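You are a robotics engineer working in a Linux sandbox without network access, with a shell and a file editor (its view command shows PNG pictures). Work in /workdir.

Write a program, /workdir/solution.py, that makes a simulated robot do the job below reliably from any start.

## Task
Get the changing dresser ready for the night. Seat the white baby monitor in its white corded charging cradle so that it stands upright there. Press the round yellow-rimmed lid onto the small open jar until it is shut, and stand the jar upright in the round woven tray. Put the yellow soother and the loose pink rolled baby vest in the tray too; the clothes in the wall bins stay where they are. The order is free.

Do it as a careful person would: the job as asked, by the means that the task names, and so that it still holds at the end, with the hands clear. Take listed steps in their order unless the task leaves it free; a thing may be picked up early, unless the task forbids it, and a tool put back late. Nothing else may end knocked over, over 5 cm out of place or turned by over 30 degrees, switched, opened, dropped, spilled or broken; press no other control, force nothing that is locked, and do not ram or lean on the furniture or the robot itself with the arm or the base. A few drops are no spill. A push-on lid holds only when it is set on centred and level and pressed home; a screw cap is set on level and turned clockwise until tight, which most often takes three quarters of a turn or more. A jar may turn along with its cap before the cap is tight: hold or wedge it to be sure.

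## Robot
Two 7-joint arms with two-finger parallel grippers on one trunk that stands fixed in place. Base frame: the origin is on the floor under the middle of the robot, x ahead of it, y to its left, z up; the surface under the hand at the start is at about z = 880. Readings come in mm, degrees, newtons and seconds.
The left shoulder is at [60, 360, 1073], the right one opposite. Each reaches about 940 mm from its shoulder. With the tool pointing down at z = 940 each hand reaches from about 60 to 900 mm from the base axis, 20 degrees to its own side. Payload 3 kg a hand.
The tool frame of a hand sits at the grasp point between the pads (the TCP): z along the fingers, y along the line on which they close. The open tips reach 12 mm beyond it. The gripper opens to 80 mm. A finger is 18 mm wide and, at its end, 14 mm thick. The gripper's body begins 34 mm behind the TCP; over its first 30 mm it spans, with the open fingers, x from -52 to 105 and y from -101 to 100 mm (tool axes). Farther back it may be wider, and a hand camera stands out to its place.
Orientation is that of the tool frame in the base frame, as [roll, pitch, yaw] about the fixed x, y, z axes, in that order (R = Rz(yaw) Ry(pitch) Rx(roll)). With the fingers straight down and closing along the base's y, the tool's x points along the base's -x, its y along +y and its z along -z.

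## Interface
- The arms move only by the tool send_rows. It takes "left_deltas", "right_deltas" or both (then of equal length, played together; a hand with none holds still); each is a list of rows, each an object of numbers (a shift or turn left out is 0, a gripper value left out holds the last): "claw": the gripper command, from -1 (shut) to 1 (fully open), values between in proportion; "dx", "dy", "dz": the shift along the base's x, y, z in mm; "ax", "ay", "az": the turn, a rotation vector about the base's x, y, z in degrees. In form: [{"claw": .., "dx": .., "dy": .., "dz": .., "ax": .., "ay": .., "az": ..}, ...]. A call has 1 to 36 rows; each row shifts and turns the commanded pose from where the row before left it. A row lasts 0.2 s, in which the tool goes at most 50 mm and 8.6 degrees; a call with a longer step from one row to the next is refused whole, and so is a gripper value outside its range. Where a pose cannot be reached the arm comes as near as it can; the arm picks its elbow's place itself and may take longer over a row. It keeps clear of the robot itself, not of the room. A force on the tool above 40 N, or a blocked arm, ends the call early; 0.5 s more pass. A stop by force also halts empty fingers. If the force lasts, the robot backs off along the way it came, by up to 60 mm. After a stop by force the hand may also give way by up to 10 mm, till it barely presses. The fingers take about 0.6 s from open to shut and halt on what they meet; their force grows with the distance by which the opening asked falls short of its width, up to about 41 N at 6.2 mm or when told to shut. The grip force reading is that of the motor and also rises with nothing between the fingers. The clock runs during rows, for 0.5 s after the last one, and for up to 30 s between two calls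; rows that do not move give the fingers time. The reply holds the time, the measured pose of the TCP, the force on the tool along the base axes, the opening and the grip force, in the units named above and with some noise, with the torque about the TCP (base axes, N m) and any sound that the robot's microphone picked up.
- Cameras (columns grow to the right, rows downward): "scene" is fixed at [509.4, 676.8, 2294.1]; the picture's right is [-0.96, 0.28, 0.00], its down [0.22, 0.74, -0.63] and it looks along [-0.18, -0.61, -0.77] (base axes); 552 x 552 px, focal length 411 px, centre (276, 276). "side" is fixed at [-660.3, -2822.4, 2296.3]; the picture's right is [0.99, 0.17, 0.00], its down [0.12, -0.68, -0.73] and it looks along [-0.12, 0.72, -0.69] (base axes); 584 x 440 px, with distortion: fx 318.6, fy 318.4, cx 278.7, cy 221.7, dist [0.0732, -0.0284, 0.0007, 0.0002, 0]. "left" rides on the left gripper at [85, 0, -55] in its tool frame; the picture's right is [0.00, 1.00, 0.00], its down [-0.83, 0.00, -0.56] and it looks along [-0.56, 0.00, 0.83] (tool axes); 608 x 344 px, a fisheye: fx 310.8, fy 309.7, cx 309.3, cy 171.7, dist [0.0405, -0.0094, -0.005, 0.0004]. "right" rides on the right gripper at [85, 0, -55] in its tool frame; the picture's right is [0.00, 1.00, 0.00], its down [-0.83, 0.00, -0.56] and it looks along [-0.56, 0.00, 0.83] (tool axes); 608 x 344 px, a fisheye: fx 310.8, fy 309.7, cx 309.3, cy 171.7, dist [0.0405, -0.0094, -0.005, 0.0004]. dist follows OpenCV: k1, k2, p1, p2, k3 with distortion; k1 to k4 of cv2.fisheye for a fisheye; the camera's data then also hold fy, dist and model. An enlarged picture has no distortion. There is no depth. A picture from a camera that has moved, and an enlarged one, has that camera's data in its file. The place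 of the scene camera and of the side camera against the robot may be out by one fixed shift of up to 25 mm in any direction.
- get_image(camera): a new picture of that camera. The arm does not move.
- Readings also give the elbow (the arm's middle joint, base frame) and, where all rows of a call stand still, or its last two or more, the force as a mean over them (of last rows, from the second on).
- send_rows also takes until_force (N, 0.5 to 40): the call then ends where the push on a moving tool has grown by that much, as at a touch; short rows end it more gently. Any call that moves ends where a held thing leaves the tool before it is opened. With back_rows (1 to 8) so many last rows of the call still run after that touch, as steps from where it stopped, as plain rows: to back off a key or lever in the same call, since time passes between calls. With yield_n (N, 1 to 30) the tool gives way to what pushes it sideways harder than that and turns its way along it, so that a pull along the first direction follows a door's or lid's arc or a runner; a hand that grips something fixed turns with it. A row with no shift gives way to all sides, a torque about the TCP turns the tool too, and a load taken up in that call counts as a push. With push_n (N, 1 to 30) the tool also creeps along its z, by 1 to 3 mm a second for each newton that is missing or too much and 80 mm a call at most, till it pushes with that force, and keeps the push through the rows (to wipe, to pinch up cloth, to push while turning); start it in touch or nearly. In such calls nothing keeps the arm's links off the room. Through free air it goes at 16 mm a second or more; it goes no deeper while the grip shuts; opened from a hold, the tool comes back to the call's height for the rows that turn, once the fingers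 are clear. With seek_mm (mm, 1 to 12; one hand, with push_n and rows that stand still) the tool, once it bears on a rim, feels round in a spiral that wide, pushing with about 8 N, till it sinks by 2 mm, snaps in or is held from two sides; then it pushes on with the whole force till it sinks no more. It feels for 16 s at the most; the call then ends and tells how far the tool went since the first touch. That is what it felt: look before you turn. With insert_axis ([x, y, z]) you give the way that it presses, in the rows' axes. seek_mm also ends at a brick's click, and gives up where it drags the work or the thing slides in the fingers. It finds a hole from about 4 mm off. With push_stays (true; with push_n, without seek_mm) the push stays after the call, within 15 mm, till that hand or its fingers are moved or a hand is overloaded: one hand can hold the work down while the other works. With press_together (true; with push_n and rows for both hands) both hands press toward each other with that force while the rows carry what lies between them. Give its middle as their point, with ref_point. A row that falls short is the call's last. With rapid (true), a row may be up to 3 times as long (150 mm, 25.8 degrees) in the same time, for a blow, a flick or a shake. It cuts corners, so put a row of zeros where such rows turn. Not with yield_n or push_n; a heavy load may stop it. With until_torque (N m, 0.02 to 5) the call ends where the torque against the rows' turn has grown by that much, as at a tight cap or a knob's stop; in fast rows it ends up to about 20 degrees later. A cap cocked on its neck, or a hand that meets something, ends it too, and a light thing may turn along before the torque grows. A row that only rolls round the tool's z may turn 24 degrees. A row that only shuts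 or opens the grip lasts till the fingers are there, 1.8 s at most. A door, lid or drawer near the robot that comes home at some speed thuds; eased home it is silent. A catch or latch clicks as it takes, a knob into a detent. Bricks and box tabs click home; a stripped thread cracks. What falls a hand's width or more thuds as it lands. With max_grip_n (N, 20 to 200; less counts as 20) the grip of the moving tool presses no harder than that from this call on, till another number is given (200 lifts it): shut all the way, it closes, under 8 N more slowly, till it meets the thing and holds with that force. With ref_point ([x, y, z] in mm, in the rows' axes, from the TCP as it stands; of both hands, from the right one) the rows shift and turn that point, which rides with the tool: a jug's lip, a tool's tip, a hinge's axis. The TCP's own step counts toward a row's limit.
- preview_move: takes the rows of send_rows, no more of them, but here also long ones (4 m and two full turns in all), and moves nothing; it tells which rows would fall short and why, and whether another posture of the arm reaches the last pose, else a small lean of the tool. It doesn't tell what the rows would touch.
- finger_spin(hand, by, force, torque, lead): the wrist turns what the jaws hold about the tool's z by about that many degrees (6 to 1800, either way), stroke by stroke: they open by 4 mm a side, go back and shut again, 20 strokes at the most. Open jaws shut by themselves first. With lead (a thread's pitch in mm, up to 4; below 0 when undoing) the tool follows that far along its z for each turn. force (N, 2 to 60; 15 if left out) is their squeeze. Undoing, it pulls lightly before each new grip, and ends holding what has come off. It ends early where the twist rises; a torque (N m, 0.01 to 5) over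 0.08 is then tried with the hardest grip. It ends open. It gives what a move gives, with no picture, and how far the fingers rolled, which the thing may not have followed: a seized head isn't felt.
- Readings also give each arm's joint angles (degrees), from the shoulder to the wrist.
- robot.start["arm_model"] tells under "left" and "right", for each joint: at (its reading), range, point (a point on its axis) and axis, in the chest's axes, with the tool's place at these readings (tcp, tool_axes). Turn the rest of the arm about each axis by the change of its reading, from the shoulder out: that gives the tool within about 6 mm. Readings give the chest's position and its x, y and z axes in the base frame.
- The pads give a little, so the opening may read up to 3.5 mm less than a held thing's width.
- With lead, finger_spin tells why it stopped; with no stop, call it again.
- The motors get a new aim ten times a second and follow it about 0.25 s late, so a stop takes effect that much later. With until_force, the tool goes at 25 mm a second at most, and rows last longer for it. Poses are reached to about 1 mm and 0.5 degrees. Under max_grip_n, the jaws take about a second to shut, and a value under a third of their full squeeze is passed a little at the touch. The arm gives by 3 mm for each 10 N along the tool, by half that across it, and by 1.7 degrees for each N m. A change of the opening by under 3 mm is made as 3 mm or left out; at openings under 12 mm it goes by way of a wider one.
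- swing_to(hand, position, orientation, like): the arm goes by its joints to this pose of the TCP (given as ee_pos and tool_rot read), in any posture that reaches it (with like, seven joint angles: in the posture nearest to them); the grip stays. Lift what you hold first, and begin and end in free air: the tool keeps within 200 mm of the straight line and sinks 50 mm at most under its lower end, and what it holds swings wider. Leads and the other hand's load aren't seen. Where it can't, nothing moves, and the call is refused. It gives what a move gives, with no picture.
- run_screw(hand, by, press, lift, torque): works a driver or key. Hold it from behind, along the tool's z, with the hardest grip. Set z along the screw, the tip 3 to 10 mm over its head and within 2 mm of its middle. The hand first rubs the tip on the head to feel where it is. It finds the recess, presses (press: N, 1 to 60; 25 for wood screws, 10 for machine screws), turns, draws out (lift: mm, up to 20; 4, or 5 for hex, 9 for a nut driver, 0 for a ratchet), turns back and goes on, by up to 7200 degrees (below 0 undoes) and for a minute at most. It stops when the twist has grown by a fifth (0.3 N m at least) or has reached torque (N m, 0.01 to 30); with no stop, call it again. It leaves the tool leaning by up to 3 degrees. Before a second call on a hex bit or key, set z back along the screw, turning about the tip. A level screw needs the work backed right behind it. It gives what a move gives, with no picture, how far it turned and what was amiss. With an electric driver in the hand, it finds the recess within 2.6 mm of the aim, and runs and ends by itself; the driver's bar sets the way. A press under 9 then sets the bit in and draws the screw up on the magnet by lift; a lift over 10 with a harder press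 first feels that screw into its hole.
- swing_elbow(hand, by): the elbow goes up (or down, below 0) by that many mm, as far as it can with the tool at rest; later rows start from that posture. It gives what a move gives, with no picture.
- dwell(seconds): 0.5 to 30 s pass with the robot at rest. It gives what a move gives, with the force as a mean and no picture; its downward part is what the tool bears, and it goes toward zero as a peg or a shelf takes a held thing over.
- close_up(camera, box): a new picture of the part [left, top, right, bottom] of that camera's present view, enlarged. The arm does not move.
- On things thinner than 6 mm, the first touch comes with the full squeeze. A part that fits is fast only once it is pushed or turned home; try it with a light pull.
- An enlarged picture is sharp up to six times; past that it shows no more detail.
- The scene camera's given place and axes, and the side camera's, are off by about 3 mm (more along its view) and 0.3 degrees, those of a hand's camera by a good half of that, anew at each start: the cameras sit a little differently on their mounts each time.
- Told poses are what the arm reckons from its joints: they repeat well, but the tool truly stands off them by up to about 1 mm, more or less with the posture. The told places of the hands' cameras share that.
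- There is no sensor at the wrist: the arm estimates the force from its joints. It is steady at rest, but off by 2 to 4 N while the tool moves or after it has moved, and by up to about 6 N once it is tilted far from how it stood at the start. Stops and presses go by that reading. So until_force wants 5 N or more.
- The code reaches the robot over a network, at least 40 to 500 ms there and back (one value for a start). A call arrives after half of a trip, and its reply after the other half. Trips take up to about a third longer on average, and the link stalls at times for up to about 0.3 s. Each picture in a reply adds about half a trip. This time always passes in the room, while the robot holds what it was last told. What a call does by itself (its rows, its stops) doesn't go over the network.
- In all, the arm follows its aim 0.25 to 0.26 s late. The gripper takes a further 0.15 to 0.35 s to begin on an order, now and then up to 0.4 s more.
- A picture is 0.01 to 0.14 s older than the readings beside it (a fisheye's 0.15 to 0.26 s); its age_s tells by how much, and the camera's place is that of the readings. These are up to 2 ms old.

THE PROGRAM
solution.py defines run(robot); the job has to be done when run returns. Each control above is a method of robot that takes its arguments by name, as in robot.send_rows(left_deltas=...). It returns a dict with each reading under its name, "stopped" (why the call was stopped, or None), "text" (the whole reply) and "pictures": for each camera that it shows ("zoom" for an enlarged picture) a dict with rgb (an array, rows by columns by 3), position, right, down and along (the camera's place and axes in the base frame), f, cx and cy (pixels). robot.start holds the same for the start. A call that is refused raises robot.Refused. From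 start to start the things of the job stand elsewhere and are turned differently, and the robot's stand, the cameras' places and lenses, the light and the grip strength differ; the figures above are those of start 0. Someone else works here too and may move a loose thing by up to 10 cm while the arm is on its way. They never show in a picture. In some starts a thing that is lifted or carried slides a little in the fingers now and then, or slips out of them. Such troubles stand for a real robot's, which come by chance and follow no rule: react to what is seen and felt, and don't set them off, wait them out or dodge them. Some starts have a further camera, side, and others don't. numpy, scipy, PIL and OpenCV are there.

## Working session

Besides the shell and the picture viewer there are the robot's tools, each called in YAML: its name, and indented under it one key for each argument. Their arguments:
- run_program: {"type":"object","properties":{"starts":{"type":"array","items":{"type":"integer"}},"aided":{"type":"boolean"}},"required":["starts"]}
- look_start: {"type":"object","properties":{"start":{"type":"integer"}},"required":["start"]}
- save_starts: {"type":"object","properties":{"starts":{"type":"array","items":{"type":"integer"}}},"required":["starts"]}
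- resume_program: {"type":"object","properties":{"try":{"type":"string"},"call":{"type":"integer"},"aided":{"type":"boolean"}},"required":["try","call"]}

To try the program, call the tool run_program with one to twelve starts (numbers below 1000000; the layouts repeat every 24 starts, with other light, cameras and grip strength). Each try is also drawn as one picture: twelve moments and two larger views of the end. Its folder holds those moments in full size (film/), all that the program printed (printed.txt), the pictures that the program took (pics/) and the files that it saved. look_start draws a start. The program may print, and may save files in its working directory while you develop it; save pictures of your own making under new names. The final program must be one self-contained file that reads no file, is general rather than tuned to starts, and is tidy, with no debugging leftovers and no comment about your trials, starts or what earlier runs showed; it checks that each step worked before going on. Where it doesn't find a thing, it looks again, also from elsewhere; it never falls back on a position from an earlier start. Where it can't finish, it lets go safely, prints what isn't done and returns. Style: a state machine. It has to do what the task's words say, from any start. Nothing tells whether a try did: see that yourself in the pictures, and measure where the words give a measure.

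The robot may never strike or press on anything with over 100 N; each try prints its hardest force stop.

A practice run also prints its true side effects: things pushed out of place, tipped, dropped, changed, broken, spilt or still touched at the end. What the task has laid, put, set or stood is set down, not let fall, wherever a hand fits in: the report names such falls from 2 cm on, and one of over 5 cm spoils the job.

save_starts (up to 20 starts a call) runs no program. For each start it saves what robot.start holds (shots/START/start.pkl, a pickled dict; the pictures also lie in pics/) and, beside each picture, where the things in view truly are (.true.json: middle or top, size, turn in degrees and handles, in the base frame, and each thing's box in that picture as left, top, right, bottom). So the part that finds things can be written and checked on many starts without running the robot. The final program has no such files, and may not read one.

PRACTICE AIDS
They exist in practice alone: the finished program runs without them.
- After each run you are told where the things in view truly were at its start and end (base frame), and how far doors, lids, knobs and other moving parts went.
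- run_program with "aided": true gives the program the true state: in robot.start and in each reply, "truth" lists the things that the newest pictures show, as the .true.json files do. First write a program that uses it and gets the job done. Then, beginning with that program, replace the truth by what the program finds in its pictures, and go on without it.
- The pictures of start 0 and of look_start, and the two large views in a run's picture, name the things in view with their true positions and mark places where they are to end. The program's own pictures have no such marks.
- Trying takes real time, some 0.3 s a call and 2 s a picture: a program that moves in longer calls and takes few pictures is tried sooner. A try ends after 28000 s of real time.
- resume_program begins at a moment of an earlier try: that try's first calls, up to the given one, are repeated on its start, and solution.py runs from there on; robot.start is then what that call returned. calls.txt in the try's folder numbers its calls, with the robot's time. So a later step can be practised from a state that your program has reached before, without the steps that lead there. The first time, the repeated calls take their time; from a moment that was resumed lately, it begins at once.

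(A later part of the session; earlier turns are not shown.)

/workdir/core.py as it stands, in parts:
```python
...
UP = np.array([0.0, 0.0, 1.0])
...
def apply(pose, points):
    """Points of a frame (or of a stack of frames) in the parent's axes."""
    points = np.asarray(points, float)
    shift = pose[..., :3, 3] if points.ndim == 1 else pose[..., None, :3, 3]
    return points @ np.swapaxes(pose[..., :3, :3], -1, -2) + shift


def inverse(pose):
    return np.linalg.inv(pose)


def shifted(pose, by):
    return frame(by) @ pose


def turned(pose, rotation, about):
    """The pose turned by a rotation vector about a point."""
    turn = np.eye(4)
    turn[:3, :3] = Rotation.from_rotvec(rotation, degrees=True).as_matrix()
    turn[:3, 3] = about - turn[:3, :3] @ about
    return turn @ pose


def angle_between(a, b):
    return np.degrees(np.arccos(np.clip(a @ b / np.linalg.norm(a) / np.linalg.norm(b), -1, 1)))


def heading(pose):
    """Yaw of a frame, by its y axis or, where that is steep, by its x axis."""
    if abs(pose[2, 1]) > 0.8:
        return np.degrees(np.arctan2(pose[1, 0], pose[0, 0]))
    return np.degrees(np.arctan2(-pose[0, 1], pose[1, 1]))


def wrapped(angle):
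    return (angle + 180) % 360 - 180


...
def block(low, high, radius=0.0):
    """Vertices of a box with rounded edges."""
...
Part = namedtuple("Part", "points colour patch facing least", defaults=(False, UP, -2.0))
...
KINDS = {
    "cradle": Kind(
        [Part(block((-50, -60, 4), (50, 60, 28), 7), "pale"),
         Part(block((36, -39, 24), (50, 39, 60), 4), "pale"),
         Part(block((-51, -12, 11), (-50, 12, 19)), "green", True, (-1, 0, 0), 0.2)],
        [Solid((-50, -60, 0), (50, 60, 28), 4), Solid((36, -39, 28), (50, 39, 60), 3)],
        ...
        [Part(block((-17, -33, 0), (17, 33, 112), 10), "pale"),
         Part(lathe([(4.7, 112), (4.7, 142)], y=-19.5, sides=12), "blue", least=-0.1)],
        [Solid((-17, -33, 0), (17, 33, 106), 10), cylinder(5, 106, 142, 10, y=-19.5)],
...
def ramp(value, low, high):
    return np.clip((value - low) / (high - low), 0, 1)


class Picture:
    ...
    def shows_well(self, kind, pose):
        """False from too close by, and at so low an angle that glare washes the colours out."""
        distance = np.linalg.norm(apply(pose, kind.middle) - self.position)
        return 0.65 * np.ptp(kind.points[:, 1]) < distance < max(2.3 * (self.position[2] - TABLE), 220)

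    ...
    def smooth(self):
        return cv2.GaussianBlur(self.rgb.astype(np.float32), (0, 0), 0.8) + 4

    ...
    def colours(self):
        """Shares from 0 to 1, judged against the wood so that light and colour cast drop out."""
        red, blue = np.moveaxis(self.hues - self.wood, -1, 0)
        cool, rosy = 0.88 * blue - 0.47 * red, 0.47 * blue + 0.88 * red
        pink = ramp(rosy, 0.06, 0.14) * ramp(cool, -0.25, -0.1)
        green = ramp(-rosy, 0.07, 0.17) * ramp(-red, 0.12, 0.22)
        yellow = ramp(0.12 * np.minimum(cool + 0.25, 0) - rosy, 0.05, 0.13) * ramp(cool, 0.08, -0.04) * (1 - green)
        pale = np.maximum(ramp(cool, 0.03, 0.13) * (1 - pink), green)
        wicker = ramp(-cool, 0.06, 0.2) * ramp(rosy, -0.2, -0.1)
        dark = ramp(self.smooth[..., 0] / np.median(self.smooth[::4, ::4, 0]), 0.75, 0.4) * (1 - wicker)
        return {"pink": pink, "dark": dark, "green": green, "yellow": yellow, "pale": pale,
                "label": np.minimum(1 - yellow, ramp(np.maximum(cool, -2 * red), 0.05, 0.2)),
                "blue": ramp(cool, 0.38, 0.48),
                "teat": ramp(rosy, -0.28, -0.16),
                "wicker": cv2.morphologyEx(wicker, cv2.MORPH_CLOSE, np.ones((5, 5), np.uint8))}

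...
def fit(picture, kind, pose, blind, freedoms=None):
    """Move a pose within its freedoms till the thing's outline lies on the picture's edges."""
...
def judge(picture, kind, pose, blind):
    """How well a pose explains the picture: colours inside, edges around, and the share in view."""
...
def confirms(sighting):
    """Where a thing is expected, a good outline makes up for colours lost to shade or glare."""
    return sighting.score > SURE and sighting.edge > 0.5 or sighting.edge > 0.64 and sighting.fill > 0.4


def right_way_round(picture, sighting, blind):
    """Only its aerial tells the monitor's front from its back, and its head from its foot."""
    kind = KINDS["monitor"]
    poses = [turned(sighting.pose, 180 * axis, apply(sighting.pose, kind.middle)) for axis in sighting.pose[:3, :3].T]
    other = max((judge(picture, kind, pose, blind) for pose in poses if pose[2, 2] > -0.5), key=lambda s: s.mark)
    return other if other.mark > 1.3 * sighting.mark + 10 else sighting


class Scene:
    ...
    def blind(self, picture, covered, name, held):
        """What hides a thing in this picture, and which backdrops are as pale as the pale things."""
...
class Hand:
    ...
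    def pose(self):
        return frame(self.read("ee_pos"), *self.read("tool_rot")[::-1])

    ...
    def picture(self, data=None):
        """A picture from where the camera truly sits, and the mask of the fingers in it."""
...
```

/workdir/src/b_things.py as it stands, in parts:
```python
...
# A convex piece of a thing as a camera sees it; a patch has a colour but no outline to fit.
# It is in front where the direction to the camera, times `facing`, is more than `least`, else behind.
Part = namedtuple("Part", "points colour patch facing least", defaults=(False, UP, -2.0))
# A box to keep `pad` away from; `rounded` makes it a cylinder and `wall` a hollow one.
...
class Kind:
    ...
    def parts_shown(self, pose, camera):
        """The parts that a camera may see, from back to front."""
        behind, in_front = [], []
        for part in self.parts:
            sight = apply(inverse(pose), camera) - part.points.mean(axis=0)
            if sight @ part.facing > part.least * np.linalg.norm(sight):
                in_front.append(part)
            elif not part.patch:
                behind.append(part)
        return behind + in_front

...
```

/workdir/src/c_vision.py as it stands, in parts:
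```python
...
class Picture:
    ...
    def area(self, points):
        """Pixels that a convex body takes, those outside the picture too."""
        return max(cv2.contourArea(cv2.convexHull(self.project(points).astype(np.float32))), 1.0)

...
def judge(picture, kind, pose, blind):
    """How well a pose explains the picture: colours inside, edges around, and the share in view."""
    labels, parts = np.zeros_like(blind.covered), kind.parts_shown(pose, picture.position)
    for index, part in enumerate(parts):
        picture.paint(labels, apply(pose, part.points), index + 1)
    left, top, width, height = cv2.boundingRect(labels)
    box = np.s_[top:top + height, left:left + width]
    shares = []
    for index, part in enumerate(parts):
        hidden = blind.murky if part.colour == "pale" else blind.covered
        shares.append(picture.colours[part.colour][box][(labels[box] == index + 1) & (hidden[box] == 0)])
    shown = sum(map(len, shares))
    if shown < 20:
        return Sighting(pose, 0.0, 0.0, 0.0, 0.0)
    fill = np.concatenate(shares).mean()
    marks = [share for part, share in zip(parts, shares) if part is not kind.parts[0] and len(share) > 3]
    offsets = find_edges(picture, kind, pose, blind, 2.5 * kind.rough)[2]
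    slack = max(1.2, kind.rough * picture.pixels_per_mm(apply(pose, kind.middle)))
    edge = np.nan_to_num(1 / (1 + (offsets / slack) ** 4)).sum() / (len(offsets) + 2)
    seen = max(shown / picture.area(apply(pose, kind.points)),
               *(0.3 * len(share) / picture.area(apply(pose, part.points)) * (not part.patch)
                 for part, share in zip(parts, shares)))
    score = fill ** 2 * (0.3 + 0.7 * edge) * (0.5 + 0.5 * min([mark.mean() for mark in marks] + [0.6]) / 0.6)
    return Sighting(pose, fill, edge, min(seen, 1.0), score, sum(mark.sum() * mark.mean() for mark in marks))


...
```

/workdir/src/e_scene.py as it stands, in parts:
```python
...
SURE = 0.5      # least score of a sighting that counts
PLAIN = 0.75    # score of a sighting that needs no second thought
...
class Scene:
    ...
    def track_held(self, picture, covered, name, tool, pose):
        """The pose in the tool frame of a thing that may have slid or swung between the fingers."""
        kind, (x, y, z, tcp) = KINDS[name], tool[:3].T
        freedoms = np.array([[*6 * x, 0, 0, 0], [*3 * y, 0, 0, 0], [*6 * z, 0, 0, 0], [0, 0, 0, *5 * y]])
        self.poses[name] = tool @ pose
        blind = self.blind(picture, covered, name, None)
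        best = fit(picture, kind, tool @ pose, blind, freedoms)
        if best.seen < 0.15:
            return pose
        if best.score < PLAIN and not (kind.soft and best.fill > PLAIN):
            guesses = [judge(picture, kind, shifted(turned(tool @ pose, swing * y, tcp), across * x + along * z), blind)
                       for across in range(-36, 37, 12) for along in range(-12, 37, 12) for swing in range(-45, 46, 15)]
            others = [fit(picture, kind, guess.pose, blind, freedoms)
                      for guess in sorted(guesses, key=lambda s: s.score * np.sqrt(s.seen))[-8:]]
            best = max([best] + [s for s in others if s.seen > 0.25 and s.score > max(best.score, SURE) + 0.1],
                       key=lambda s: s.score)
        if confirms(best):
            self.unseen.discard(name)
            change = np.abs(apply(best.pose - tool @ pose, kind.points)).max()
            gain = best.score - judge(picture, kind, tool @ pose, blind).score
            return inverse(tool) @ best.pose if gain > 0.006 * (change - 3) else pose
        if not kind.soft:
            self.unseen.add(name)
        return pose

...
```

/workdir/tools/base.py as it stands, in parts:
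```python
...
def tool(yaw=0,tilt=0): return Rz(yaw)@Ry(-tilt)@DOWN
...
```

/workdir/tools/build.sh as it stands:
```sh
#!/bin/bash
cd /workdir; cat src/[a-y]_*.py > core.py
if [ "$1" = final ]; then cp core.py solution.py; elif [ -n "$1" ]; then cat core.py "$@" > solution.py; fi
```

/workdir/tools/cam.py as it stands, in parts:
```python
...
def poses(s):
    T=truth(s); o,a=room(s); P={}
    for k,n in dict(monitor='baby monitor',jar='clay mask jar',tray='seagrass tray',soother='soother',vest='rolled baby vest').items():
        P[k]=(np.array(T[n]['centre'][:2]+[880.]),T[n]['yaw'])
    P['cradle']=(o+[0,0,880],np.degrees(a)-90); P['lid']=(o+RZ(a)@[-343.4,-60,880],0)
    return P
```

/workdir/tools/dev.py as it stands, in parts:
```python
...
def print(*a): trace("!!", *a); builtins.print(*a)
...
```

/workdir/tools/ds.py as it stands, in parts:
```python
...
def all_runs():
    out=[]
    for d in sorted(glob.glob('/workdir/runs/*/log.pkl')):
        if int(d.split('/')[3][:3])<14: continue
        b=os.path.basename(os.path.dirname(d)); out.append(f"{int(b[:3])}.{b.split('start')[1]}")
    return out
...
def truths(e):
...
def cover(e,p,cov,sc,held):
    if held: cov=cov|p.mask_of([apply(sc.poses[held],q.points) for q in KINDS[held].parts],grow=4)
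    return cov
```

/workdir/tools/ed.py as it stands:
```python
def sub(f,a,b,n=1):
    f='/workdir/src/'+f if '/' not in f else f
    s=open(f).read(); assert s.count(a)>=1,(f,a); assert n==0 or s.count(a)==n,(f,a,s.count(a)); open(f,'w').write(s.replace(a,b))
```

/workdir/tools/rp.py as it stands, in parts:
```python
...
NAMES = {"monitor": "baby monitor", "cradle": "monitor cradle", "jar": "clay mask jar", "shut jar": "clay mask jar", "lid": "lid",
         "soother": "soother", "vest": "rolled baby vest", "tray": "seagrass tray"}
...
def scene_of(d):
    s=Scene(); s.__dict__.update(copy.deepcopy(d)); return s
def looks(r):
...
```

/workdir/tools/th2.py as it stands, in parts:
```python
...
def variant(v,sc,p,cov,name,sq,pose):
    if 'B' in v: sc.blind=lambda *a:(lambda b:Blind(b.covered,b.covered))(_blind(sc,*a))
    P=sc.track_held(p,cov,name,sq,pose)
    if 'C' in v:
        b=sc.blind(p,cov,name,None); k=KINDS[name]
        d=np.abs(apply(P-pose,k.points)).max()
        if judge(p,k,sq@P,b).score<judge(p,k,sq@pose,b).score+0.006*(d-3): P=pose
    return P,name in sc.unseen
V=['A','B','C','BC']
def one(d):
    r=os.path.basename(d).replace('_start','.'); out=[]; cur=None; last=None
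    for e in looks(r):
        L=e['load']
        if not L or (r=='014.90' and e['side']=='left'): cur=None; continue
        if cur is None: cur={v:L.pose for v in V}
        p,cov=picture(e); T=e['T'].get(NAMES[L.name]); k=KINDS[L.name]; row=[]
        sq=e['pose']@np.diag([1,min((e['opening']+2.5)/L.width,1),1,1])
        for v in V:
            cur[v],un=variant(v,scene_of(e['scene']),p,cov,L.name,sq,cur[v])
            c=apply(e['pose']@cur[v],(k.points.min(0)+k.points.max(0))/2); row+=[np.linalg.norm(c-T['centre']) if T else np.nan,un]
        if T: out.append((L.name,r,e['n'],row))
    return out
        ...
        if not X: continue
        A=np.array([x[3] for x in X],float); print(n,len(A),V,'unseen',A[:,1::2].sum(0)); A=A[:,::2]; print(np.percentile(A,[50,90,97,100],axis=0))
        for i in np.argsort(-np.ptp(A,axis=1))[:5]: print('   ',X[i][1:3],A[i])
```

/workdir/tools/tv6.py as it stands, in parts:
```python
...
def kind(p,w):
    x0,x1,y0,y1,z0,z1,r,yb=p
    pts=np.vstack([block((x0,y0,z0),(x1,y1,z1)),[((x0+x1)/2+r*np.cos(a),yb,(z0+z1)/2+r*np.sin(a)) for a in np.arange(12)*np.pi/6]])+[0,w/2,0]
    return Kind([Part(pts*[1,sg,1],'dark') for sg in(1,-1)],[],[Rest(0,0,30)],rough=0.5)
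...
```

```bash
cd /workdir/tools && cp ../core.py /tmp/core_before.py && cat > evm.py <<'E'
"""monitor only: track from near the truth; errors of position and yaw, wrong flips"""
from ds import *
from multiprocessing import Pool
np.set_printoptions(precision=2,suppress=True,linewidth=200)
def one(r):
  rng=np.random.default_rng(1); out=[]; n='monitor'
  for e in looks(r):
    sc,sure,held=truths(e)
    if 'cradle' not in sc.poses or n not in sure: continue
    p,cov0=picture(e); cov=cover(e,p,cov0,sc,held)
    k=KINDS[n]; P=sc.poses[n]; mid=apply(P,k.middle); b=sc.blind(p,cov,n,held)
    if judge(p,k,P,b).seen<0.2 or not p.shows_well(k,P): continue
    d=np.linalg.norm(mid-p.position); c=apply(inverse(P),p.position)
    for _ in range(3 if d<220 else 1):
        s=fit(p,k,shifted(turned(P,(0,0,rng.normal()*3),mid),np.r_[rng.normal(size=2)*2,0]),b)
        Q=turned(s.pose,180*UP,apply(s.pose,k.middle)); o=judge(p,k,Q,b)
        out.append([float(r.split('.')[0]),float(r.split('.')[1]),e['n'],d,c[0]/np.hypot(*c[:2]),np.linalg.norm(apply(s.pose,k.middle)-mid),abs(wrapped(heading(s.pose)-heading(P))),s.score,s.seen,not confirms(s),right_way_round(p,s,b) is not s,right_way_round(p,o,b) is o])
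  return out
if __name__=='__main__':
  R=np.array(sum(Pool(2).map(one,all_runs()),[]))
  print('pos yaw score seen')
  for name,m in(('near front',(R[:,3]<220)&(R[:,4]<-.7)),('near side',(R[:,3]<220)&(abs(R[:,4])<=.7)),('near back',(R[:,3]<220)&(R[:,4]>.7)),('far',R[:,3]>=220)):
    X=R[m]; print(name,len(X),'unconfirmed, wrong flips, missed flips',X[:,9:].sum(0)); print(np.percentile(X[:,5:9],[0,5,50,95,100],axis=0).T)
    print(X[np.argsort(-X[:,6]-10*X[:,9]-10*X[:,10])[:4]])
E
OMP_NUM_THREADS=1 timeout 280 python3 evm.py
python3 - <<'E'
from ed import sub
sub('b_things.py','''"blue", least=-0.1)],''','''"blue", least=-0.1),
         Part(block((-17.4, -22, 65.5), (-17.2, 22, 93.5)), "screen", False, (-1, 0, 0), 0.35)],''')
sub('c_vision.py','''        dark = ramp(self.smooth[..., 0] / np.median(self.smooth[::4, ::4, 0]), 0.75, 0.4) * (1 - wicker)
        return {"pink": pink, "dark": dark, "green": green, "yellow": yellow, "pale": pale,
''','''        light = self.smooth[..., 0] / np.median(self.smooth[::4, ::4, 0])
        return {"pink": pink, "green": green, "yellow": yellow, "pale": pale,
                "dark": ramp(light, 0.75, 0.4) * (1 - wicker),
                "screen": ramp(light, 0.95, 0.7) * ramp(-red, 0.12, 0.22),
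''')
E
./build.sh; echo; OMP_NUM_THREADS=1 timeout 280 python3 evm.py
```

```text
pos yaw score seen
near front 72 unconfirmed, wrong flips, missed flips [ 0.  0. 30.]
[[ 0.08  0.28  1.01  3.05  4.36]
 [ 0.08  0.18  1.38 10.4  12.14]
 [ 0.47  0.48  0.84  0.96  0.97]
 [ 0.2   0.23  0.37  0.55  0.6 ]]
[[ 20.   222.     9.   164.67  -1.     0.68  12.14   0.77   0.5    0.     0.     0.  ]
 [ 20.   222.     9.   164.67  -1.     0.47  11.28   0.77   0.5    0.     0.     0.  ]
 [ 20.   222.     9.   164.67  -1.     0.45  11.19   0.77   0.5    0.     0.     0.  ]
 [ 20.   222.    11.   133.39  -0.98   1.79  10.72   0.8    0.48   0.     0.     0.  ]]
near side 321 unconfirmed, wrong flips, missed flips [ 0.  0. 99.]
[[0.09 0.28 1.01 2.54 4.28]
 [0.   0.03 0.38 4.86 9.33]
 [0.44 0.77 0.88 0.96 0.97]
 [0.18 0.23 0.66 0.97 1.  ]]
[[ 20.   252.   108.   145.41  -0.37   4.16   9.33   0.94   0.2    0.     0.     1.  ]
 [ 20.   204.   103.   142.3   -0.35   3.17   8.75   0.94   0.18   0.     0.     1.  ]
 [ 20.   260.    12.   116.71  -0.     3.09   6.67   0.93   0.65   0.     0.     1.  ]
 [ 20.   217.   173.   118.81  -0.01   2.89   6.3    0.95   0.65   0.     0.     1.  ]]
near back 12 unconfirmed, wrong flips, missed flips [0. 0. 3.]
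[[0.29 0.3  0.89 1.28 1.29]
 [0.03 0.13 2.14 6.49 6.59]
 [0.48 0.48 0.79 0.89 0.89]
 [0.37 0.37 0.51 0.59 0.59]]
[[ 20.   217.   159.   165.84   1.     1.29   6.59   0.7    0.59   0.     0.     0.  ]
 [ 20.   217.   159.   165.84   1.     1.23   6.4    0.71   0.59   0.     0.     0.  ]
 [ 20.   217.   159.   165.84   1.     1.27   6.31   0.7    0.59   0.     0.     0.  ]
 [ 20.   217.   135.   133.88   1.     0.62   2.93   0.89   0.47   0.     0.     0.  ]]
far 238 unconfirmed, wrong flips, missed flips [ 0.  0. 49.]
[[0.11 0.6  1.82 4.89 8.01]
 [0.   0.06 0.84 2.83 4.16]
 [0.44 0.68 0.86 0.95 0.97]
 [0.19 0.26 0.57 0.99 1.  ]]
[[ 20.   252.    35.   470.87  -0.82   2.77   4.16   0.65   0.96   0.     0.     0.  ]
 [ 20.   204.     5.   475.99  -0.82   3.67   4.01   0.71   0.95   0.     0.     0.  ]
 [ 20.   252.   127.   279.42  -0.92   1.69   3.97   0.51   0.49   0.     0.     0.  ]
 [ 20.   222.     0.   659.92  -0.71   5.     3.78   0.72   0.84   0.     0.     0.  ]]

pos yaw score seen
near front 75 unconfirmed, wrong flips, missed flips [0. 0. 3.]
[[0.1  0.14 0.68 2.3  2.5 ]
 [0.01 0.04 1.17 3.61 3.84]
 [0.44 0.44 0.84 0.95 0.95]
 [0.22 0.23 0.57 0.67 0.68]]
[[ 14.    78.    29.   164.98  -1.     1.68   3.84   0.75   0.32   0.     0.     0.  ]
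 [ 14.    78.    29.   164.98  -1.     1.69   3.81   0.75   0.32   0.     0.     0.  ]
 [ 14.    78.    29.   164.98  -1.     1.68   3.79   0.75   0.32   0.     0.     0.  ]
 [ 14.    81.    12.   199.62  -1.     0.71   3.65   0.9    0.23   0.     0.     0.  ]]
near side 318 unconfirmed, wrong flips, missed flips [13.  0. 96.]
[[0.05 0.27 1.13 2.6  4.35]
 [0.   0.02 0.35 4.67 9.3 ]
 [0.34 0.35 0.41 0.94 0.97]
 [0.18 0.25 0.66 0.96 1.  ]]
[[ 14.   101.   166.   119.74  -0.01   0.65   0.75   0.4    0.4    1.     0.     1.  ]
 [ 14.   101.   166.   119.74  -0.01   0.71   0.56   0.4    0.4    1.     0.     1.  ]
 [ 20.   217.   198.   180.59  -0.     2.98   0.52   0.34   0.6    1.     0.     0.  ]
 [ 20.   217.   198.   180.59  -0.     3.04   0.47   0.34   0.6    1.     0.     0.  ]]
near back 12 unconfirmed, wrong flips, missed flips [0. 0. 3.]
[[0.17 0.17 1.05 1.46 1.47]
 [0.03 0.12 2.86 6.41 6.43]
 [0.48 0.48 0.78 0.89 0.89]
 [0.37 0.37 0.51 0.59 0.59]]
[[ 20.   217.   159.   165.65   1.     1.47   6.43   0.7    0.59   0.     0.     0.  ]
 [ 20.   217.   159.   165.65   1.     1.41   6.4    0.71   0.59   0.     0.     0.  ]
 [ 20.   217.   159.   165.65   1.     1.45   6.34   0.7    0.59   0.     0.     0.  ]
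 [ 20.   217.   133.   166.65   1.     0.45   3.19   0.86   0.54   0.     0.     0.  ]]
far 322 unconfirmed, wrong flips, missed flips [ 2.  0. 35.]
[[0.33 0.57 1.93 4.51 6.79]
 [0.01 0.07 0.87 3.31 5.95]
 [0.35 0.47 0.76 0.94 0.97]
 [0.18 0.25 0.45 0.99 1.  ]]
[[ 20.   252.    32.   246.05  -0.05   1.17   3.01   0.35   0.23   1.     0.     1.  ]
 [ 20.   204.    30.   247.82  -0.06   1.25   2.61   0.35   0.26   1.     0.     1.  ]
 [ 14.   105.   168.   547.34  -1.     4.32   5.95   0.53   0.33   0.     0.     0.  ]
 [ 14.    78.    32.   553.45  -1.     2.14   5.39   0.48   0.33   0.     0.     0.  ]]
```

```bash
cd /workdir/tools && python3 - <<'E'
from ed import sub
sub('b_things.py','''            elif not part.patch:
''','''            elif part.least < 0:
''')
sub('b_things.py','''# It is in front where the direction to the camera, times `facing`, is more than `least`, else behind.
''','''# It is in front where the direction to the camera, times `facing`, is more than `least`.
# Elsewhere it is hidden, unless `least` is below 0: then it stands out from behind.
''')
sub('/workdir/tools/th2.py',"V=['A','B','C','BC']","V=['A','B']")
sub('/workdir/tools/th2.py'," or (r=='014.90' and e['side']=='left')"," or L.name not in os.environ.get('W','monitor').split(',')")
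sub('/workdir/tools/th2.py',"np.argsort(-np.ptp(A,axis=1))[:5]","np.argsort(-A.max(axis=1))[:16]")
E
./build.sh; OMP_NUM_THREADS=1 timeout 280 python3 evm.py | tail -27;  OMP_NUM_THREADS=1 timeout 280 python3 th2.py 14 20
```

```text
near side 318 unconfirmed, wrong flips, missed flips [ 0.  0. 96.]
[[0.05 0.27 1.12 2.6  4.35]
 [0.   0.02 0.37 4.67 9.3 ]
 [0.44 0.77 0.88 0.96 0.97]
 [0.18 0.25 0.66 0.96 1.  ]]
[[ 20.   252.   108.   145.46  -0.37   4.35   9.3    0.94   0.19   0.     0.     1.  ]
 [ 20.   204.   103.   142.35  -0.35   3.36   8.72   0.94   0.18   0.     0.     1.  ]
 [ 20.   260.    12.   116.72  -0.     3.27   6.65   0.93   0.64   0.     0.     1.  ]
 [ 20.   217.   173.   118.81  -0.01   2.72   6.3    0.95   0.65   0.     0.     1.  ]]
near back 12 unconfirmed, wrong flips, missed flips [0. 0. 3.]
[[0.17 0.17 1.05 1.46 1.47]
 [0.03 0.12 2.86 6.41 6.43]
 [0.48 0.48 0.78 0.89 0.89]
 [0.37 0.37 0.51 0.59 0.59]]
[[ 20.   217.   159.   165.65   1.     1.47   6.43   0.7    0.59   0.     0.     0.  ]
 [ 20.   217.   159.   165.65   1.     1.41   6.4    0.71   0.59   0.     0.     0.  ]
 [ 20.   217.   159.   165.65   1.     1.45   6.34   0.7    0.59   0.     0.     0.  ]
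 [ 20.   217.   133.   166.65   1.     0.45   3.19   0.86   0.54   0.     0.     0.  ]]
far 322 unconfirmed, wrong flips, missed flips [ 0.  0. 35.]
[[0.33 0.56 1.93 4.51 6.79]
 [0.01 0.07 0.86 3.31 5.95]
 [0.43 0.51 0.76 0.94 0.97]
 [0.18 0.25 0.45 0.99 1.  ]]
[[ 14.   105.   168.   547.34  -1.     4.32   5.95   0.53   0.33   0.     0.     0.  ]
 [ 14.    78.    32.   553.45  -1.     2.14   5.39   0.48   0.33   0.     0.     0.  ]
 [ 20.    81.   149.   552.97  -1.     4.01   5.14   0.57   0.33   0.     0.     0.  ]
 [ 14.   102.    33.   553.88  -1.     4.39   4.69   0.55   0.33   0.     0.     0.  ]]
monitor 184 ['A', 'B'] unseen [6. 5.]
[[ 1.3  1.2]
 [ 2.8  2.3]
 [15.2  9.9]
 [17.  17. ]]
    ('020.222', 27) [17. 17.]
    ('020.217', 148) [16.6  1.9]
    ('020.222', 20) [15.8 15.8]
    ('020.222', 25) [15.4 15.4]
    ('020.222', 17) [15.3 15.3]
    ('020.217', 151) [15.3  2.4]
    ('020.222', 22) [15.2 15.2]
    ('014.74', 32) [ 3.2 10. ]
    ('020.217', 144) [8.1 9.8]
    ('020.217', 141) [9.5 9.4]
    ('020.217', 146) [7.7 9.4]
    ('014.74', 28) [4.8 4.7]
    ('014.74', 25) [4.7 4.7]
    ('014.74', 23) [4.5 4.4]
    ('020.217', 155) [3.7 3.9]
    ('014.74', 30) [3.2 3.2]
```

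```bash
cd /workdir/tools && OMP_NUM_THREADS=1 timeout 280 python3 th.py 20.222:17 20.246:17 20.246:26 20.217:141 20.217:146 20.217:148 20.217:151 14.74:32; grep -n "MOVE monitor" -A48 ../runs/020_start217/trace.txt | head -52 | cut -c1-220
```

```text
20.222:17 monitor err [ 1.8 -1.1 15.2] tilt 0 true 0 t1.9
20.246:17 monitor err [ 0.  -0.3  0.1] tilt 0 true 0 t0.1
20.246:26 monitor err [0.  0.8 0.1] tilt 0 true 0 t0.1
20.217:141 monitor err [-9.1 -1.1 -2.5] tilt 12 true 1 t1.2
20.217:146 monitor err [-3.2  6.7 -1.9] tilt 6 true 5 t1.2
20.217:148 monitor err [-0.6 -5.9 15.5] tilt 10 true 7 t1.2
20.217:151 monitor err [-1.3 -3.2 14.9] tilt 4 true 2 t1.0
14.74:32 monitor err [-0.6  1.4 -2.8] tilt 89 true 101 t1.1
150:  MOVE monitor left cost 7.1 w66 [626 -64 977 5 45] -> [435 22 977 -136 45] STAGE cpu0.7
151-APPROACH
152-  #130 t208 send_rows r n9 uf- [249.3 -469.7 1229.5 -0.1 -0.2] w79.9 g0.0 F[-1 -1 -0] J[-1 -64 -14 142 -13 102 -9] 
153-  #132 t212 send_rows l n17 uf- [576.5 -69.0 1025.9 5.6 44.9] w79.9 g0.2 F[-1 0 -0] J[0 22 50 112 -78 49 102] 
154-  #133 look l | monito s0.89v0.5 e[-0.3 0.1]
155-  #134 t216 send_rows l n10 uf8 [602.2 -67.7 1002.2 8.0 45.0] w79.9 g0.1 F[-0 -1 -0] J[3 28 46 108 -82 52 104] 
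156-  #135 look l | monito s0.89v0.5 e[0.3 0.6]
157-  #136 t219 send_rows l n10 uf8 [626.8 -63.6 977.7 9.6 44.8] w79.9 g0.0 F[-0 -0 -1] J[4 33 44 104 -84 52 106] 
158-  #137 look l | monito s0.48v0.4 e[1.1 0.2]
159-GRASP
160-  #138 t221 send_rows l n1 uf- [626.8 -63.6 977.7 9.6 44.8] w66.7 g23.0 F[-1 0 -1] J[4 33 44 104 -84 52 106] 
161-  #139 t223 send_rows l n2 uf- [626.8 -63.6 977.7 9.6 44.8] w66.7 g23.0 F[-0 -0 -1] J[4 33 44 104 -84 52 106] 
162-  #140 t224 send_rows l n4 uf- [626.9 -63.7 992.4 9.6 45.0] w66.7 g23.3 F[-0 -1 -4] J[4 31 44 104 -82 52 104] 
163-  #141 look l | *monito s0.80v0.3 tilt12 e[-9.3 -1.1 -2.5]T1 in[65.2 0.0 73.7]
164-CARRY
165-  #143 t232 send_rows l n9 uf- [585.7 -46.9 992.5 -27.6 42.6] w66.7 g22.9 F[2 -0 -4] J[-12 25 49 117 -89 18 80] 
166-  #144 look l | *monito s0.80v0.4 tilt8 e[-6.9 4.1 -2.2]T2 in[65.8 0.1 74.0]
167-  #145 t235 send_rows l n9 uf- [543.8 -29.0 992.4 -65.6 40.1] w66.7 g22.9 F[-0 0 -2] J[-39 43 73 127 -63 13 11] 
168-  #146 look l | *monito s0.69v0.4 tilt6 e[-3.2 6.9 -1.9]T5 in[65.8 0.1 74.0]
169-  #147 t239 send_rows l n9 uf- [502.7 -12.5 992.2 -102.7 37.6] w66.7 g23.2 F[1 1 -1] J[-48 68 88 126 -50 44 -39] 
170-  #148 look l | *monito s0.67v0.5 tilt10 e[-0.5 -5.7 15.5]T7 in[57.2 0.3 57.6]
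171-  #150 t243 send_rows l n5 uf- [469.8 6.7 984.9 -118.1 42.5] w66.7 g22.9 F[1 -1 -1] J[-51 77 90 128 -45 53 -56] 
172-  #151 look l | *monito s0.76v0.4 e[-1.2 -3.1 14.9]T2 in[57.2 0.4 58.5]
173-  #152 t246 send_rows l n5 uf- [437.3 25.4 977.5 -132.9 47.4] w66.7 g22.7 F[-0 0 3] J[-52 84 91 128 -41 64 -69] 
174-  #153 look l | *monito s0.85v0.4 e[0.0 -0.5 2.2]T2 in[66.7 -0.4 66.7]
175-  #154 t250 send_rows l n5 uf- [437.7 25.3 987.4 -132.8 47.5] w66.7 g22.5 F[-0 -1 -2] J[-52 83 92 127 -40 65 -69] 
176-  #155 look l | *monito s0.86v0.3 e[-0.9 -1.2 3.2]T2 in[66.2 -0.1 67.0]
177-SET_DOWN
178-  #156 t253 send_rows l n20 uf6 [437.0 24.2 977.3 -132.9 46.8] w66.7 g22.5 F[-1 0 1] J[-52 83 91 128 -41 64 -69] stopped in row 7 (left hand): TOUCH
179-RELEASE
180-  #157 t254 send_rows l n2 uf- [437.0 24.3 977.3 -132.9 46.8] w79.7 g0.1 F[-1 0 1] J[-52 83 91 128 -41 64 -69] 
181-  #158 t256 send_rows l n7 uf- [471.4 62.0 1025.3 -132.9 46.8] w79.7 g0.1 F[-1 -1 -0] J[-55 82 96 122 -36 72 -72] 
182-  #159 look l | monito s0.71v0.6 e[-0.5 -1.2]
183-SURVEY
184-  #161 t263 send_rows l n22 uf- [315.0 194.1 1219.2 -0.4 -8.0] w79.7 g0.2 F[-0 -1 -1] J[-107 48 153 132 -14 97 53] 
185-  #162 look l | cradle s0.92v1.0 | tray s0.60v0.6 e[-2.6 1.7] | monito s0.83v1.0 e[-1.7 -1.7] | soothe s0.54v0.3 e[-0.2 -0.9] | vest s0.92v1.0 e[-1.4 -0.2] | shut j s0.65v0.8 e[-0.7 0.6]
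186-  #164 t267 send_rows l n8 uf- [329.9 -50.5 1200.1 -20.0 -0.0] w79.7 g0.1 F[1 -0 -0] J[-80 17 142 114 -10 80 45] 
187-  #165 t271 swing_to l n0 uf- [329.6 -50.3 1200.0 -20.1 -0.0] w79.7 g0.2 F[-1 -2 -0] J[33 -14 21 114 5 79 32] 
188-  #166 t272 swing_elb l n0 uf- [329.7 -50.2 1199.9 -20.1 -0.0] w79.7 g0.1 F[-1 -2 -0] J[33 -14 21 114 5 79 32] 
189-CHOOSE
190:  MOVE monitor left cost 4.9 w34 [429 28 976 -44 30] -> [687 228 1004 -91 30]  cpu0.2
191-APPROACH
192-  #168 t275 send_rows l n8 uf- [403.9 52.5 1036.4 -43.9 30.0] w67.8 g0.1 F[0 -0 -1] J[39 -22 4 159 9 13 -9] 
193-  #169 look l | monito s0.81v1.0 e[0.6 -1.1]
194-  #170 t279 send_rows l n10 uf8 [419.1 41.8 1006.7 -45.7 29.9] w67.8 g0.1 F[1 0 -0] J[43 -14 0 157 12 8 -14] 
195-  #171 look l | monito s0.88v0.9 e[1.0 -1.9]
196-  #172 t282 send_rows l n10 uf8 [430.4 27.6 975.9 -45.6 30.1] w67.8 g0.0 F[0 -1 0] J[46 -6 -1 154 15 2 -16] 
197-  #173 look l | monito s0.94v0.7 e[1.2 -1.0]
198-GRASP
199-  #174 t285 send_rows l n1 uf- [430.4 27.8 975.9 -45.6 30.2] w34.0 g22.3 F[1 -0 0] J[46 -6 -1 154 15 2 -17] 
200-  #175 t286 send_rows l n2 uf- [430.4 27.8 975.9 -45.5 30.2] w34.0 g22.7 F[0 -0 1] J[46 -6 -1 154 15 2 -17] 
201-  #176 t288 send_rows l n4 uf- [430.9 27.5 991.0 -45.5 30.1] w34.0 g22.7 F[1 -0 -2] J[43 -8 0 154 12 4 -14] 
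```

View /workdir/view/a.jpg

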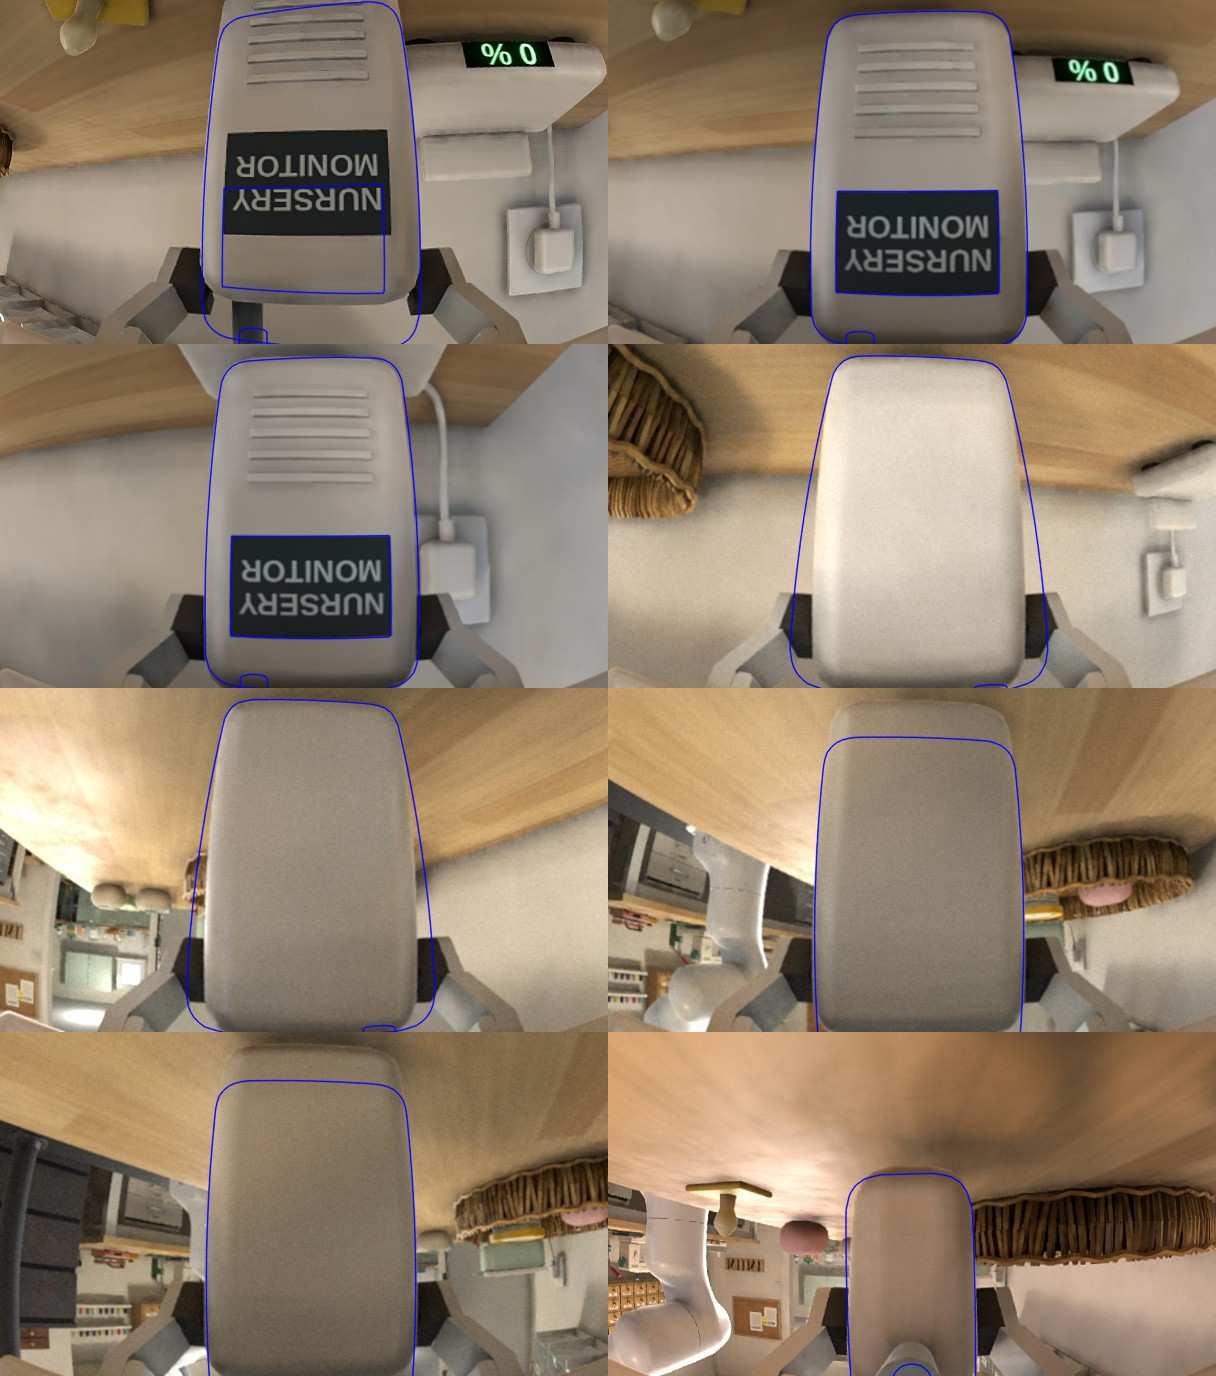

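```bash
cd /workdir/tools && python3 - <<'E'
from ed import sub
sub('c_vision.py','''    marks = [share for part, share in zip(parts, shares) if part is not kind.parts[0] and len(share) > 3]
''','''    in_view = [len(share) / picture.area(apply(pose, part.points)) for part, share in zip(parts, shares)]
    marks = [share for part, share, view in zip(parts, shares, in_view)
             if part is not kind.parts[0] and len(share) > 3 and view > 0.2]
''')
sub('c_vision.py','''               *(0.3 * len(share) / picture.area(apply(pose, part.points)) * (not part.patch)
                 for part, share in zip(parts, shares)))
''','''               *(0.3 * view for part, view in zip(parts, in_view) if not part.patch))
''')
E
./build.sh;  OMP_NUM_THREADS=1 timeout 280 python3 th2.py 14 20
cat > d8.py <<'E'
from ds import *
np.set_printoptions(precision=2,suppress=True,linewidth=200)
r,n=sys.argv[1].split(':'); e=[e for e in looks(r) if e['n']==int(n)][0]
p,cov=picture(e); sc=scene_of(e['scene']); L=e['load']; k=KINDS[L.name]; tool=e['pose']; x,y,z,tcp=tool[:3].T
fr=np.array([[*6 * x, 0, 0, 0], [*3 * y, 0, 0, 0], [*6 * z, 0, 0, 0], [0, 0, 0, *5 * y]]); sc.poses[L.name]=tool@L.pose
b=sc.blind(p,cov,L.name,None); T=np.array(e['T'][NAMES[L.name]]['centre']); c=(k.points.min(0)+k.points.max(0))/2
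def show(t,s): print(t,np.array(s[1:]),apply(s.pose,c)-T,round(angle_between(s.pose[:3,2],UP)))
P=tool@L.pose; show('old',fit(p,k,P,b,fr)); Q=shifted(P,T-apply(P,c)); show('true',judge(p,k,Q,b)); show('truefit',fit(p,k,Q,b,fr))
G=[judge(p,k,shifted(turned(P, swing * y, tcp), across * x + along * z),b) for across in range(-36, 37, 12) for along in range(-12, 37, 12) for swing in range(-45, 46, 15)]
for g in sorted(G,key=lambda s:s.score*np.sqrt(s.seen))[-8:]: show('g',g); show('   f',fit(p,k,g.pose,b,fr))
E
OMP_NUM_THREADS=1 python3 d8.py 20.222:17
```

```text
monitor 184 ['A', 'B'] unseen [6. 5.]
[[ 1.3  1.2]
 [ 2.6  2.2]
 [ 4.8  4.7]
 [17.  17. ]]
    ('020.222', 27) [17. 17.]
    ('020.222', 20) [15.8 15.8]
    ('020.222', 25) [15.4 15.4]
    ('020.222', 17) [15.3 15.3]
    ('020.222', 22) [15.2 15.2]
    ('014.74', 28) [4.8 4.7]
    ('014.74', 25) [4.7 4.7]
    ('014.74', 23) [4.5 4.4]
    ('020.217', 155) [3.6 3.8]
    ('014.74', 32) [3.2 3.1]
    ('014.74', 30) [3.2 3.2]
    ('020.217', 194) [3.2 2.3]
    ('014.74', 53) [3.1 3.1]
    ('020.239', 108) [2.8 2.2]
    ('014.103', 29) [2.7 2.3]
    ('020.32', 36) [2.7 1.7]
old [   0.77    0.5     0.57    0.35 4248.71] [-0.92  0.93 12.53] 1
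true [    0.91     0.79     0.58     0.48 12747.52] [0. 0. 0.] 0
truefit [    0.91     0.8      0.58     0.47 12932.1 ] [-0.77  0.88 -0.18] 1
g [   0.89    0.25    0.65    0.22 7362.01] [11.37 -4.77 -0.69] 15
   f [    0.91     0.63     0.6      0.38 12086.74] [ 2.16 -1.89 -2.64] 8
g [   0.84    0.2     0.31    0.31 7009.41] [-4.43  1.3  13.98] 45
   f [   0.87    0.33    0.31    0.4  8053.9 ] [-2.99  1.8  16.82] 43
g [   0.87    0.29    0.54    0.25 8193.79] [ 8.23 -3.57 -1.01] 15
   f [    0.92     0.61     0.55     0.42 12608.19] [1.27 0.05 3.47] 12
g [   0.75    0.32    0.56    0.25 2786.06] [ 1.81 -1.09 15.2 ] 0
   f [   0.77    0.5     0.57    0.35 4248.71] [-0.92  0.93 12.53] 1
g [   0.88    0.28    0.53    0.26 6996.97] [16.13 -6.59  7.51] 15
   f [   0.9     0.42    0.53    0.35 7888.97] [15.53 -8.42  6.5 ] 17
g [   0.88    0.33    0.41    0.29 6487.61] [22.11 -8.87 10.02] 30
   f [   0.88    0.42    0.4     0.34 6185.32] [ 25.41 -11.99  11.08] 30
g [    0.85     0.25     0.38     0.34 10047.82] [-9.59  3.28  9.9 ] 30
   f [    0.86     0.37     0.4      0.41 10535.75] [-9.24  1.92 10.47] 29
g [    0.9      0.39     0.59     0.3  11218.22] [ 1.86 -1.13 -1.77] 0
   f [    0.91     0.8      0.58     0.48 12933.33] [-0.73  0.86 -0.18] 1
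```

```bash
cd /workdir/tools && python3 - <<'E'
from ed import sub
sub('e_scene.py','''            guesses = [judge(picture, kind, shifted(turned(tool @ pose, swing * y, tcp), across * x + along * z), blind)
                       for across in range(-36, 37, 12) for along in range(-12, 37, 12) for swing in range(-45, 46, 15)]
            others = [fit(picture, kind, guess.pose, blind, freedoms)
                      for guess in sorted(guesses, key=lambda s: s.score * np.sqrt(s.seen))[-8:]]
            best = max([best] + [s for s in others if s.seen > 0.25 and s.score > max(best.score, SURE) + 0.1],
                       key=lambda s: s.score)
''','''            slides = [across * x + along * z for across in range(-36, 37, 9) for along in range(-9, 37, 9)]
            guesses = [judge(picture, kind, shifted(turned(tool @ pose, swing * y, tcp), slide), blind)
                       for slide in slides if slide[2] < 5 for swing in range(-45, 46, 15)]
            others = [fit(picture, kind, guess.pose, blind, freedoms)
                      for guess in sorted(guesses, key=lambda s: s.score * np.sqrt(s.seen))[-8:]]
            others = [s for s in others if s.seen > 0.25 and (s.score > SURE + 0.1 or s.edge > PLAIN)]
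            best = max([best] + [s for s in others if s.score > best.score + 0.1], key=lambda s: s.score)
''')
sub('/workdir/tools/th2.py',"    return P,name in sc.unseen","    return P,judge(p,KINDS[name],sq@P,sc.blind(p,cov,name,None)).edge-(name in sc.unseen)")
sub('/workdir/tools/th2.py',"'unseen',A[:,1::2].sum(0))","'unseen',(A[:,1::2]<0).sum(0),'edges',[[(X[i][1][1:],X[i][2],round(float(A[i,j]),2)) for i in np.argsort(A[:,j])[:8]] for j in (1,3)])")
sub('/workdir/tools/th2.py',"[:16]","[:6]")
E
./build.sh;  W="monitor,jar,shut jar,lid,soother" OMP_NUM_THREADS=1 timeout 560 python3 th2.py 14 20
```

```text
jar 5 ['A', 'B'] unseen [0 0] edges [[('14.104', 120, 0.94), ('14.104', 122, 0.94), ('14.104', 115, 0.95), ('14.104', 124, 0.95), ('14.104', 118, 0.95)], [('14.104', 120, 0.94), ('14.104', 122, 0.94), ('14.104', 115, 0.95), ('14.104', 124, 0.95), ('14.104', 118, 0.96)]]
[[0.8 0.8]
 [0.9 0.9]
 [0.9 0.9]
 [0.9 0.9]]
    ('014.104', 124) [0.9 0.9]
    ('014.104', 120) [0.8 0.8]
    ('014.104', 118) [0.8 0.8]
    ('014.104', 115) [0.4 0.6]
    ('014.104', 122) [0.5 0.5]
lid 117 ['A', 'B'] unseen [0 0] edges [[('20.57', 78, 0.77), ('20.57', 75, 0.81), ('20.57', 73, 0.88), ('14.100', 50, 0.96), ('20.239', 137, 0.97), ('14.74', 108, 0.97), ('20.204', 26, 0.97), ('14.105', 55, 0.97)], [('20.57', 78, 0.77), ('20.57', 75, 0.81), ('20.57', 73, 0.88), ('14.100', 50, 0.96), ('20.239', 137, 0.97), ('14.74', 108, 0.97), ('20.204', 26, 0.97), ('14.105', 55, 0.97)]]
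[[1.  1. ]
 [1.5 1.5]
 [1.7 1.7]
 [1.8 1.8]]
    ('014.81', 106) [1.8 1.8]
    ('014.102', 48) [1.7 1.7]
    ('014.105', 53) [1.7 1.7]
    ('014.81', 109) [1.7 1.7]
    ('020.204', 16) [1.7 1.7]
    ('020.81', 64) [1.7 1.7]
shut jar 175 ['A', 'B'] unseen [0 0] edges [[('14.90', 169, 0.63), ('14.90', 172, 0.63), ('14.90', 174, 0.63), ('14.78', 72, 0.64), ('14.78', 75, 0.66), ('14.78', 77, 0.66), ('14.90', 166, 0.72), ('14.78', 136, 0.72)], [('14.90', 174, 0.62), ('14.90', 169, 0.64), ('14.90', 172, 0.64), ('14.78', 75, 0.66), ('14.90', 164, 0.66), ('14.78', 77, 0.67), ('14.78', 72, 0.67), ('14.90', 166, 0.68)]]
[[ 1.6  1.6]
 [ 2.9  2.9]
 [12.4 12.3]
 [14.9 14.9]]
    ('014.78', 77) [14.9 14.9]
    ('014.78', 75) [14.8 14.8]
    ('014.78', 138) [14.7 14.7]
    ('014.78', 136) [14.7 14.7]
    ('014.78', 141) [14.6 14.6]
    ('014.78', 143) [13.4 13.4]
monitor 184 ['A', 'B'] unseen [0 5] edges [[('14.74', 50, 0.54), ('14.74', 32, 0.55), ('14.74', 28, 0.56), ('14.74', 30, 0.57), ('14.74', 53, 0.59), ('14.74', 23, 0.67), ('14.74', 16, 0.68), ('14.74', 25, 0.68)], [('20.222', 22, -0.8), ('20.222', 27, -0.78), ('20.222', 25, -0.73), ('20.222', 17, -0.64), ('20.222', 20, -0.64), ('14.74', 50, 0.53), ('14.74', 30, 0.55), ('14.74', 32, 0.57)]]
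[[ 1.3  1.2]
 [ 2.3  2.2]
 [ 2.7  4.7]
 [ 3.9 17. ]]
    ('020.222', 27) [ 0.9 17. ]
    ('020.222', 20) [ 0.9 15.8]
    ('020.222', 25) [ 0.8 15.4]
    ('020.222', 17) [ 1.1 15.3]
    ('020.222', 22) [ 1.6 15.2]
    ('014.74', 28) [2.5 5.5]
soother 167 ['A', 'B'] unseen [0 0] edges [[('20.260', 86, 0.76), ('14.90', 259, 0.77), ('20.260', 84, 0.78), ('20.260', 80, 0.81), ('20.260', 78, 0.81), ('20.260', 82, 0.81), ('20.260', 75, 0.82), ('20.204', 91, 0.85)], [('20.260', 86, 0.76), ('14.90', 259, 0.77), ('20.260', 84, 0.78), ('20.260', 80, 0.81), ('20.260', 78, 0.81), ('20.260', 82, 0.81), ('20.260', 75, 0.82), ('20.204', 91, 0.85)]]
[[1.1 1.1]
 [2.4 2.4]
 [4.5 4.5]
 [5.2 5.2]]
    ('014.81', 27) [5.2 5.2]
    ('014.81', 44) [5.2 5.2]
    ('014.81', 31) [5. 5.]
    ('014.81', 29) [4.9 4.9]
    ('014.81', 34) [4.6 4.6]
    ('014.81', 40) [4.5 4.5]
```

```bash
cd /workdir/tools && OMP_NUM_THREADS=1 timeout 280 python3 th.py 14.78:72 14.78:136 14.90:169 20.57:78; grep -h "MOVE shut jar" ../runs/0{08,09,10,14,20}_*/trace.txt | awk '{print $7, $12}' | sort | uniq -c; OMP_NUM_THREADS=1 python3 d8.py 14.78:136 | head -3
```

```text
14.78:72 shut jar err [-0.  -0.9  2.2] tilt 0 true 0 t2.0
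14.78:136 shut jar err [  0.7   9.5 -11.2] tilt 77 true 84 t1.9
14.90:169 shut jar err [-2.4 -8.6 -1.6] tilt 51 true 61 t2.0
20.57:78 lid err [-0.1 -0.3  0.1] tilt 5 true 7 t1.7
     33 w62 -0]
      7 w62 -15]
      1 w62 -55]
      2 w62 0]
     15 w62 15]
     18 w62 35]
      1 w71 -42]
      1 w71 -48]
      1 w71 42]
old [   0.9     0.71    0.95    0.64 4764.08] [-0.17  1.29  0.79] 84
true [   0.87    0.41    0.95    0.44 3600.89] [0. 0. 0.] 84
truefit [   0.9     0.71    0.95    0.64 4734.59] [-0.17  1.26  0.77] 84
```

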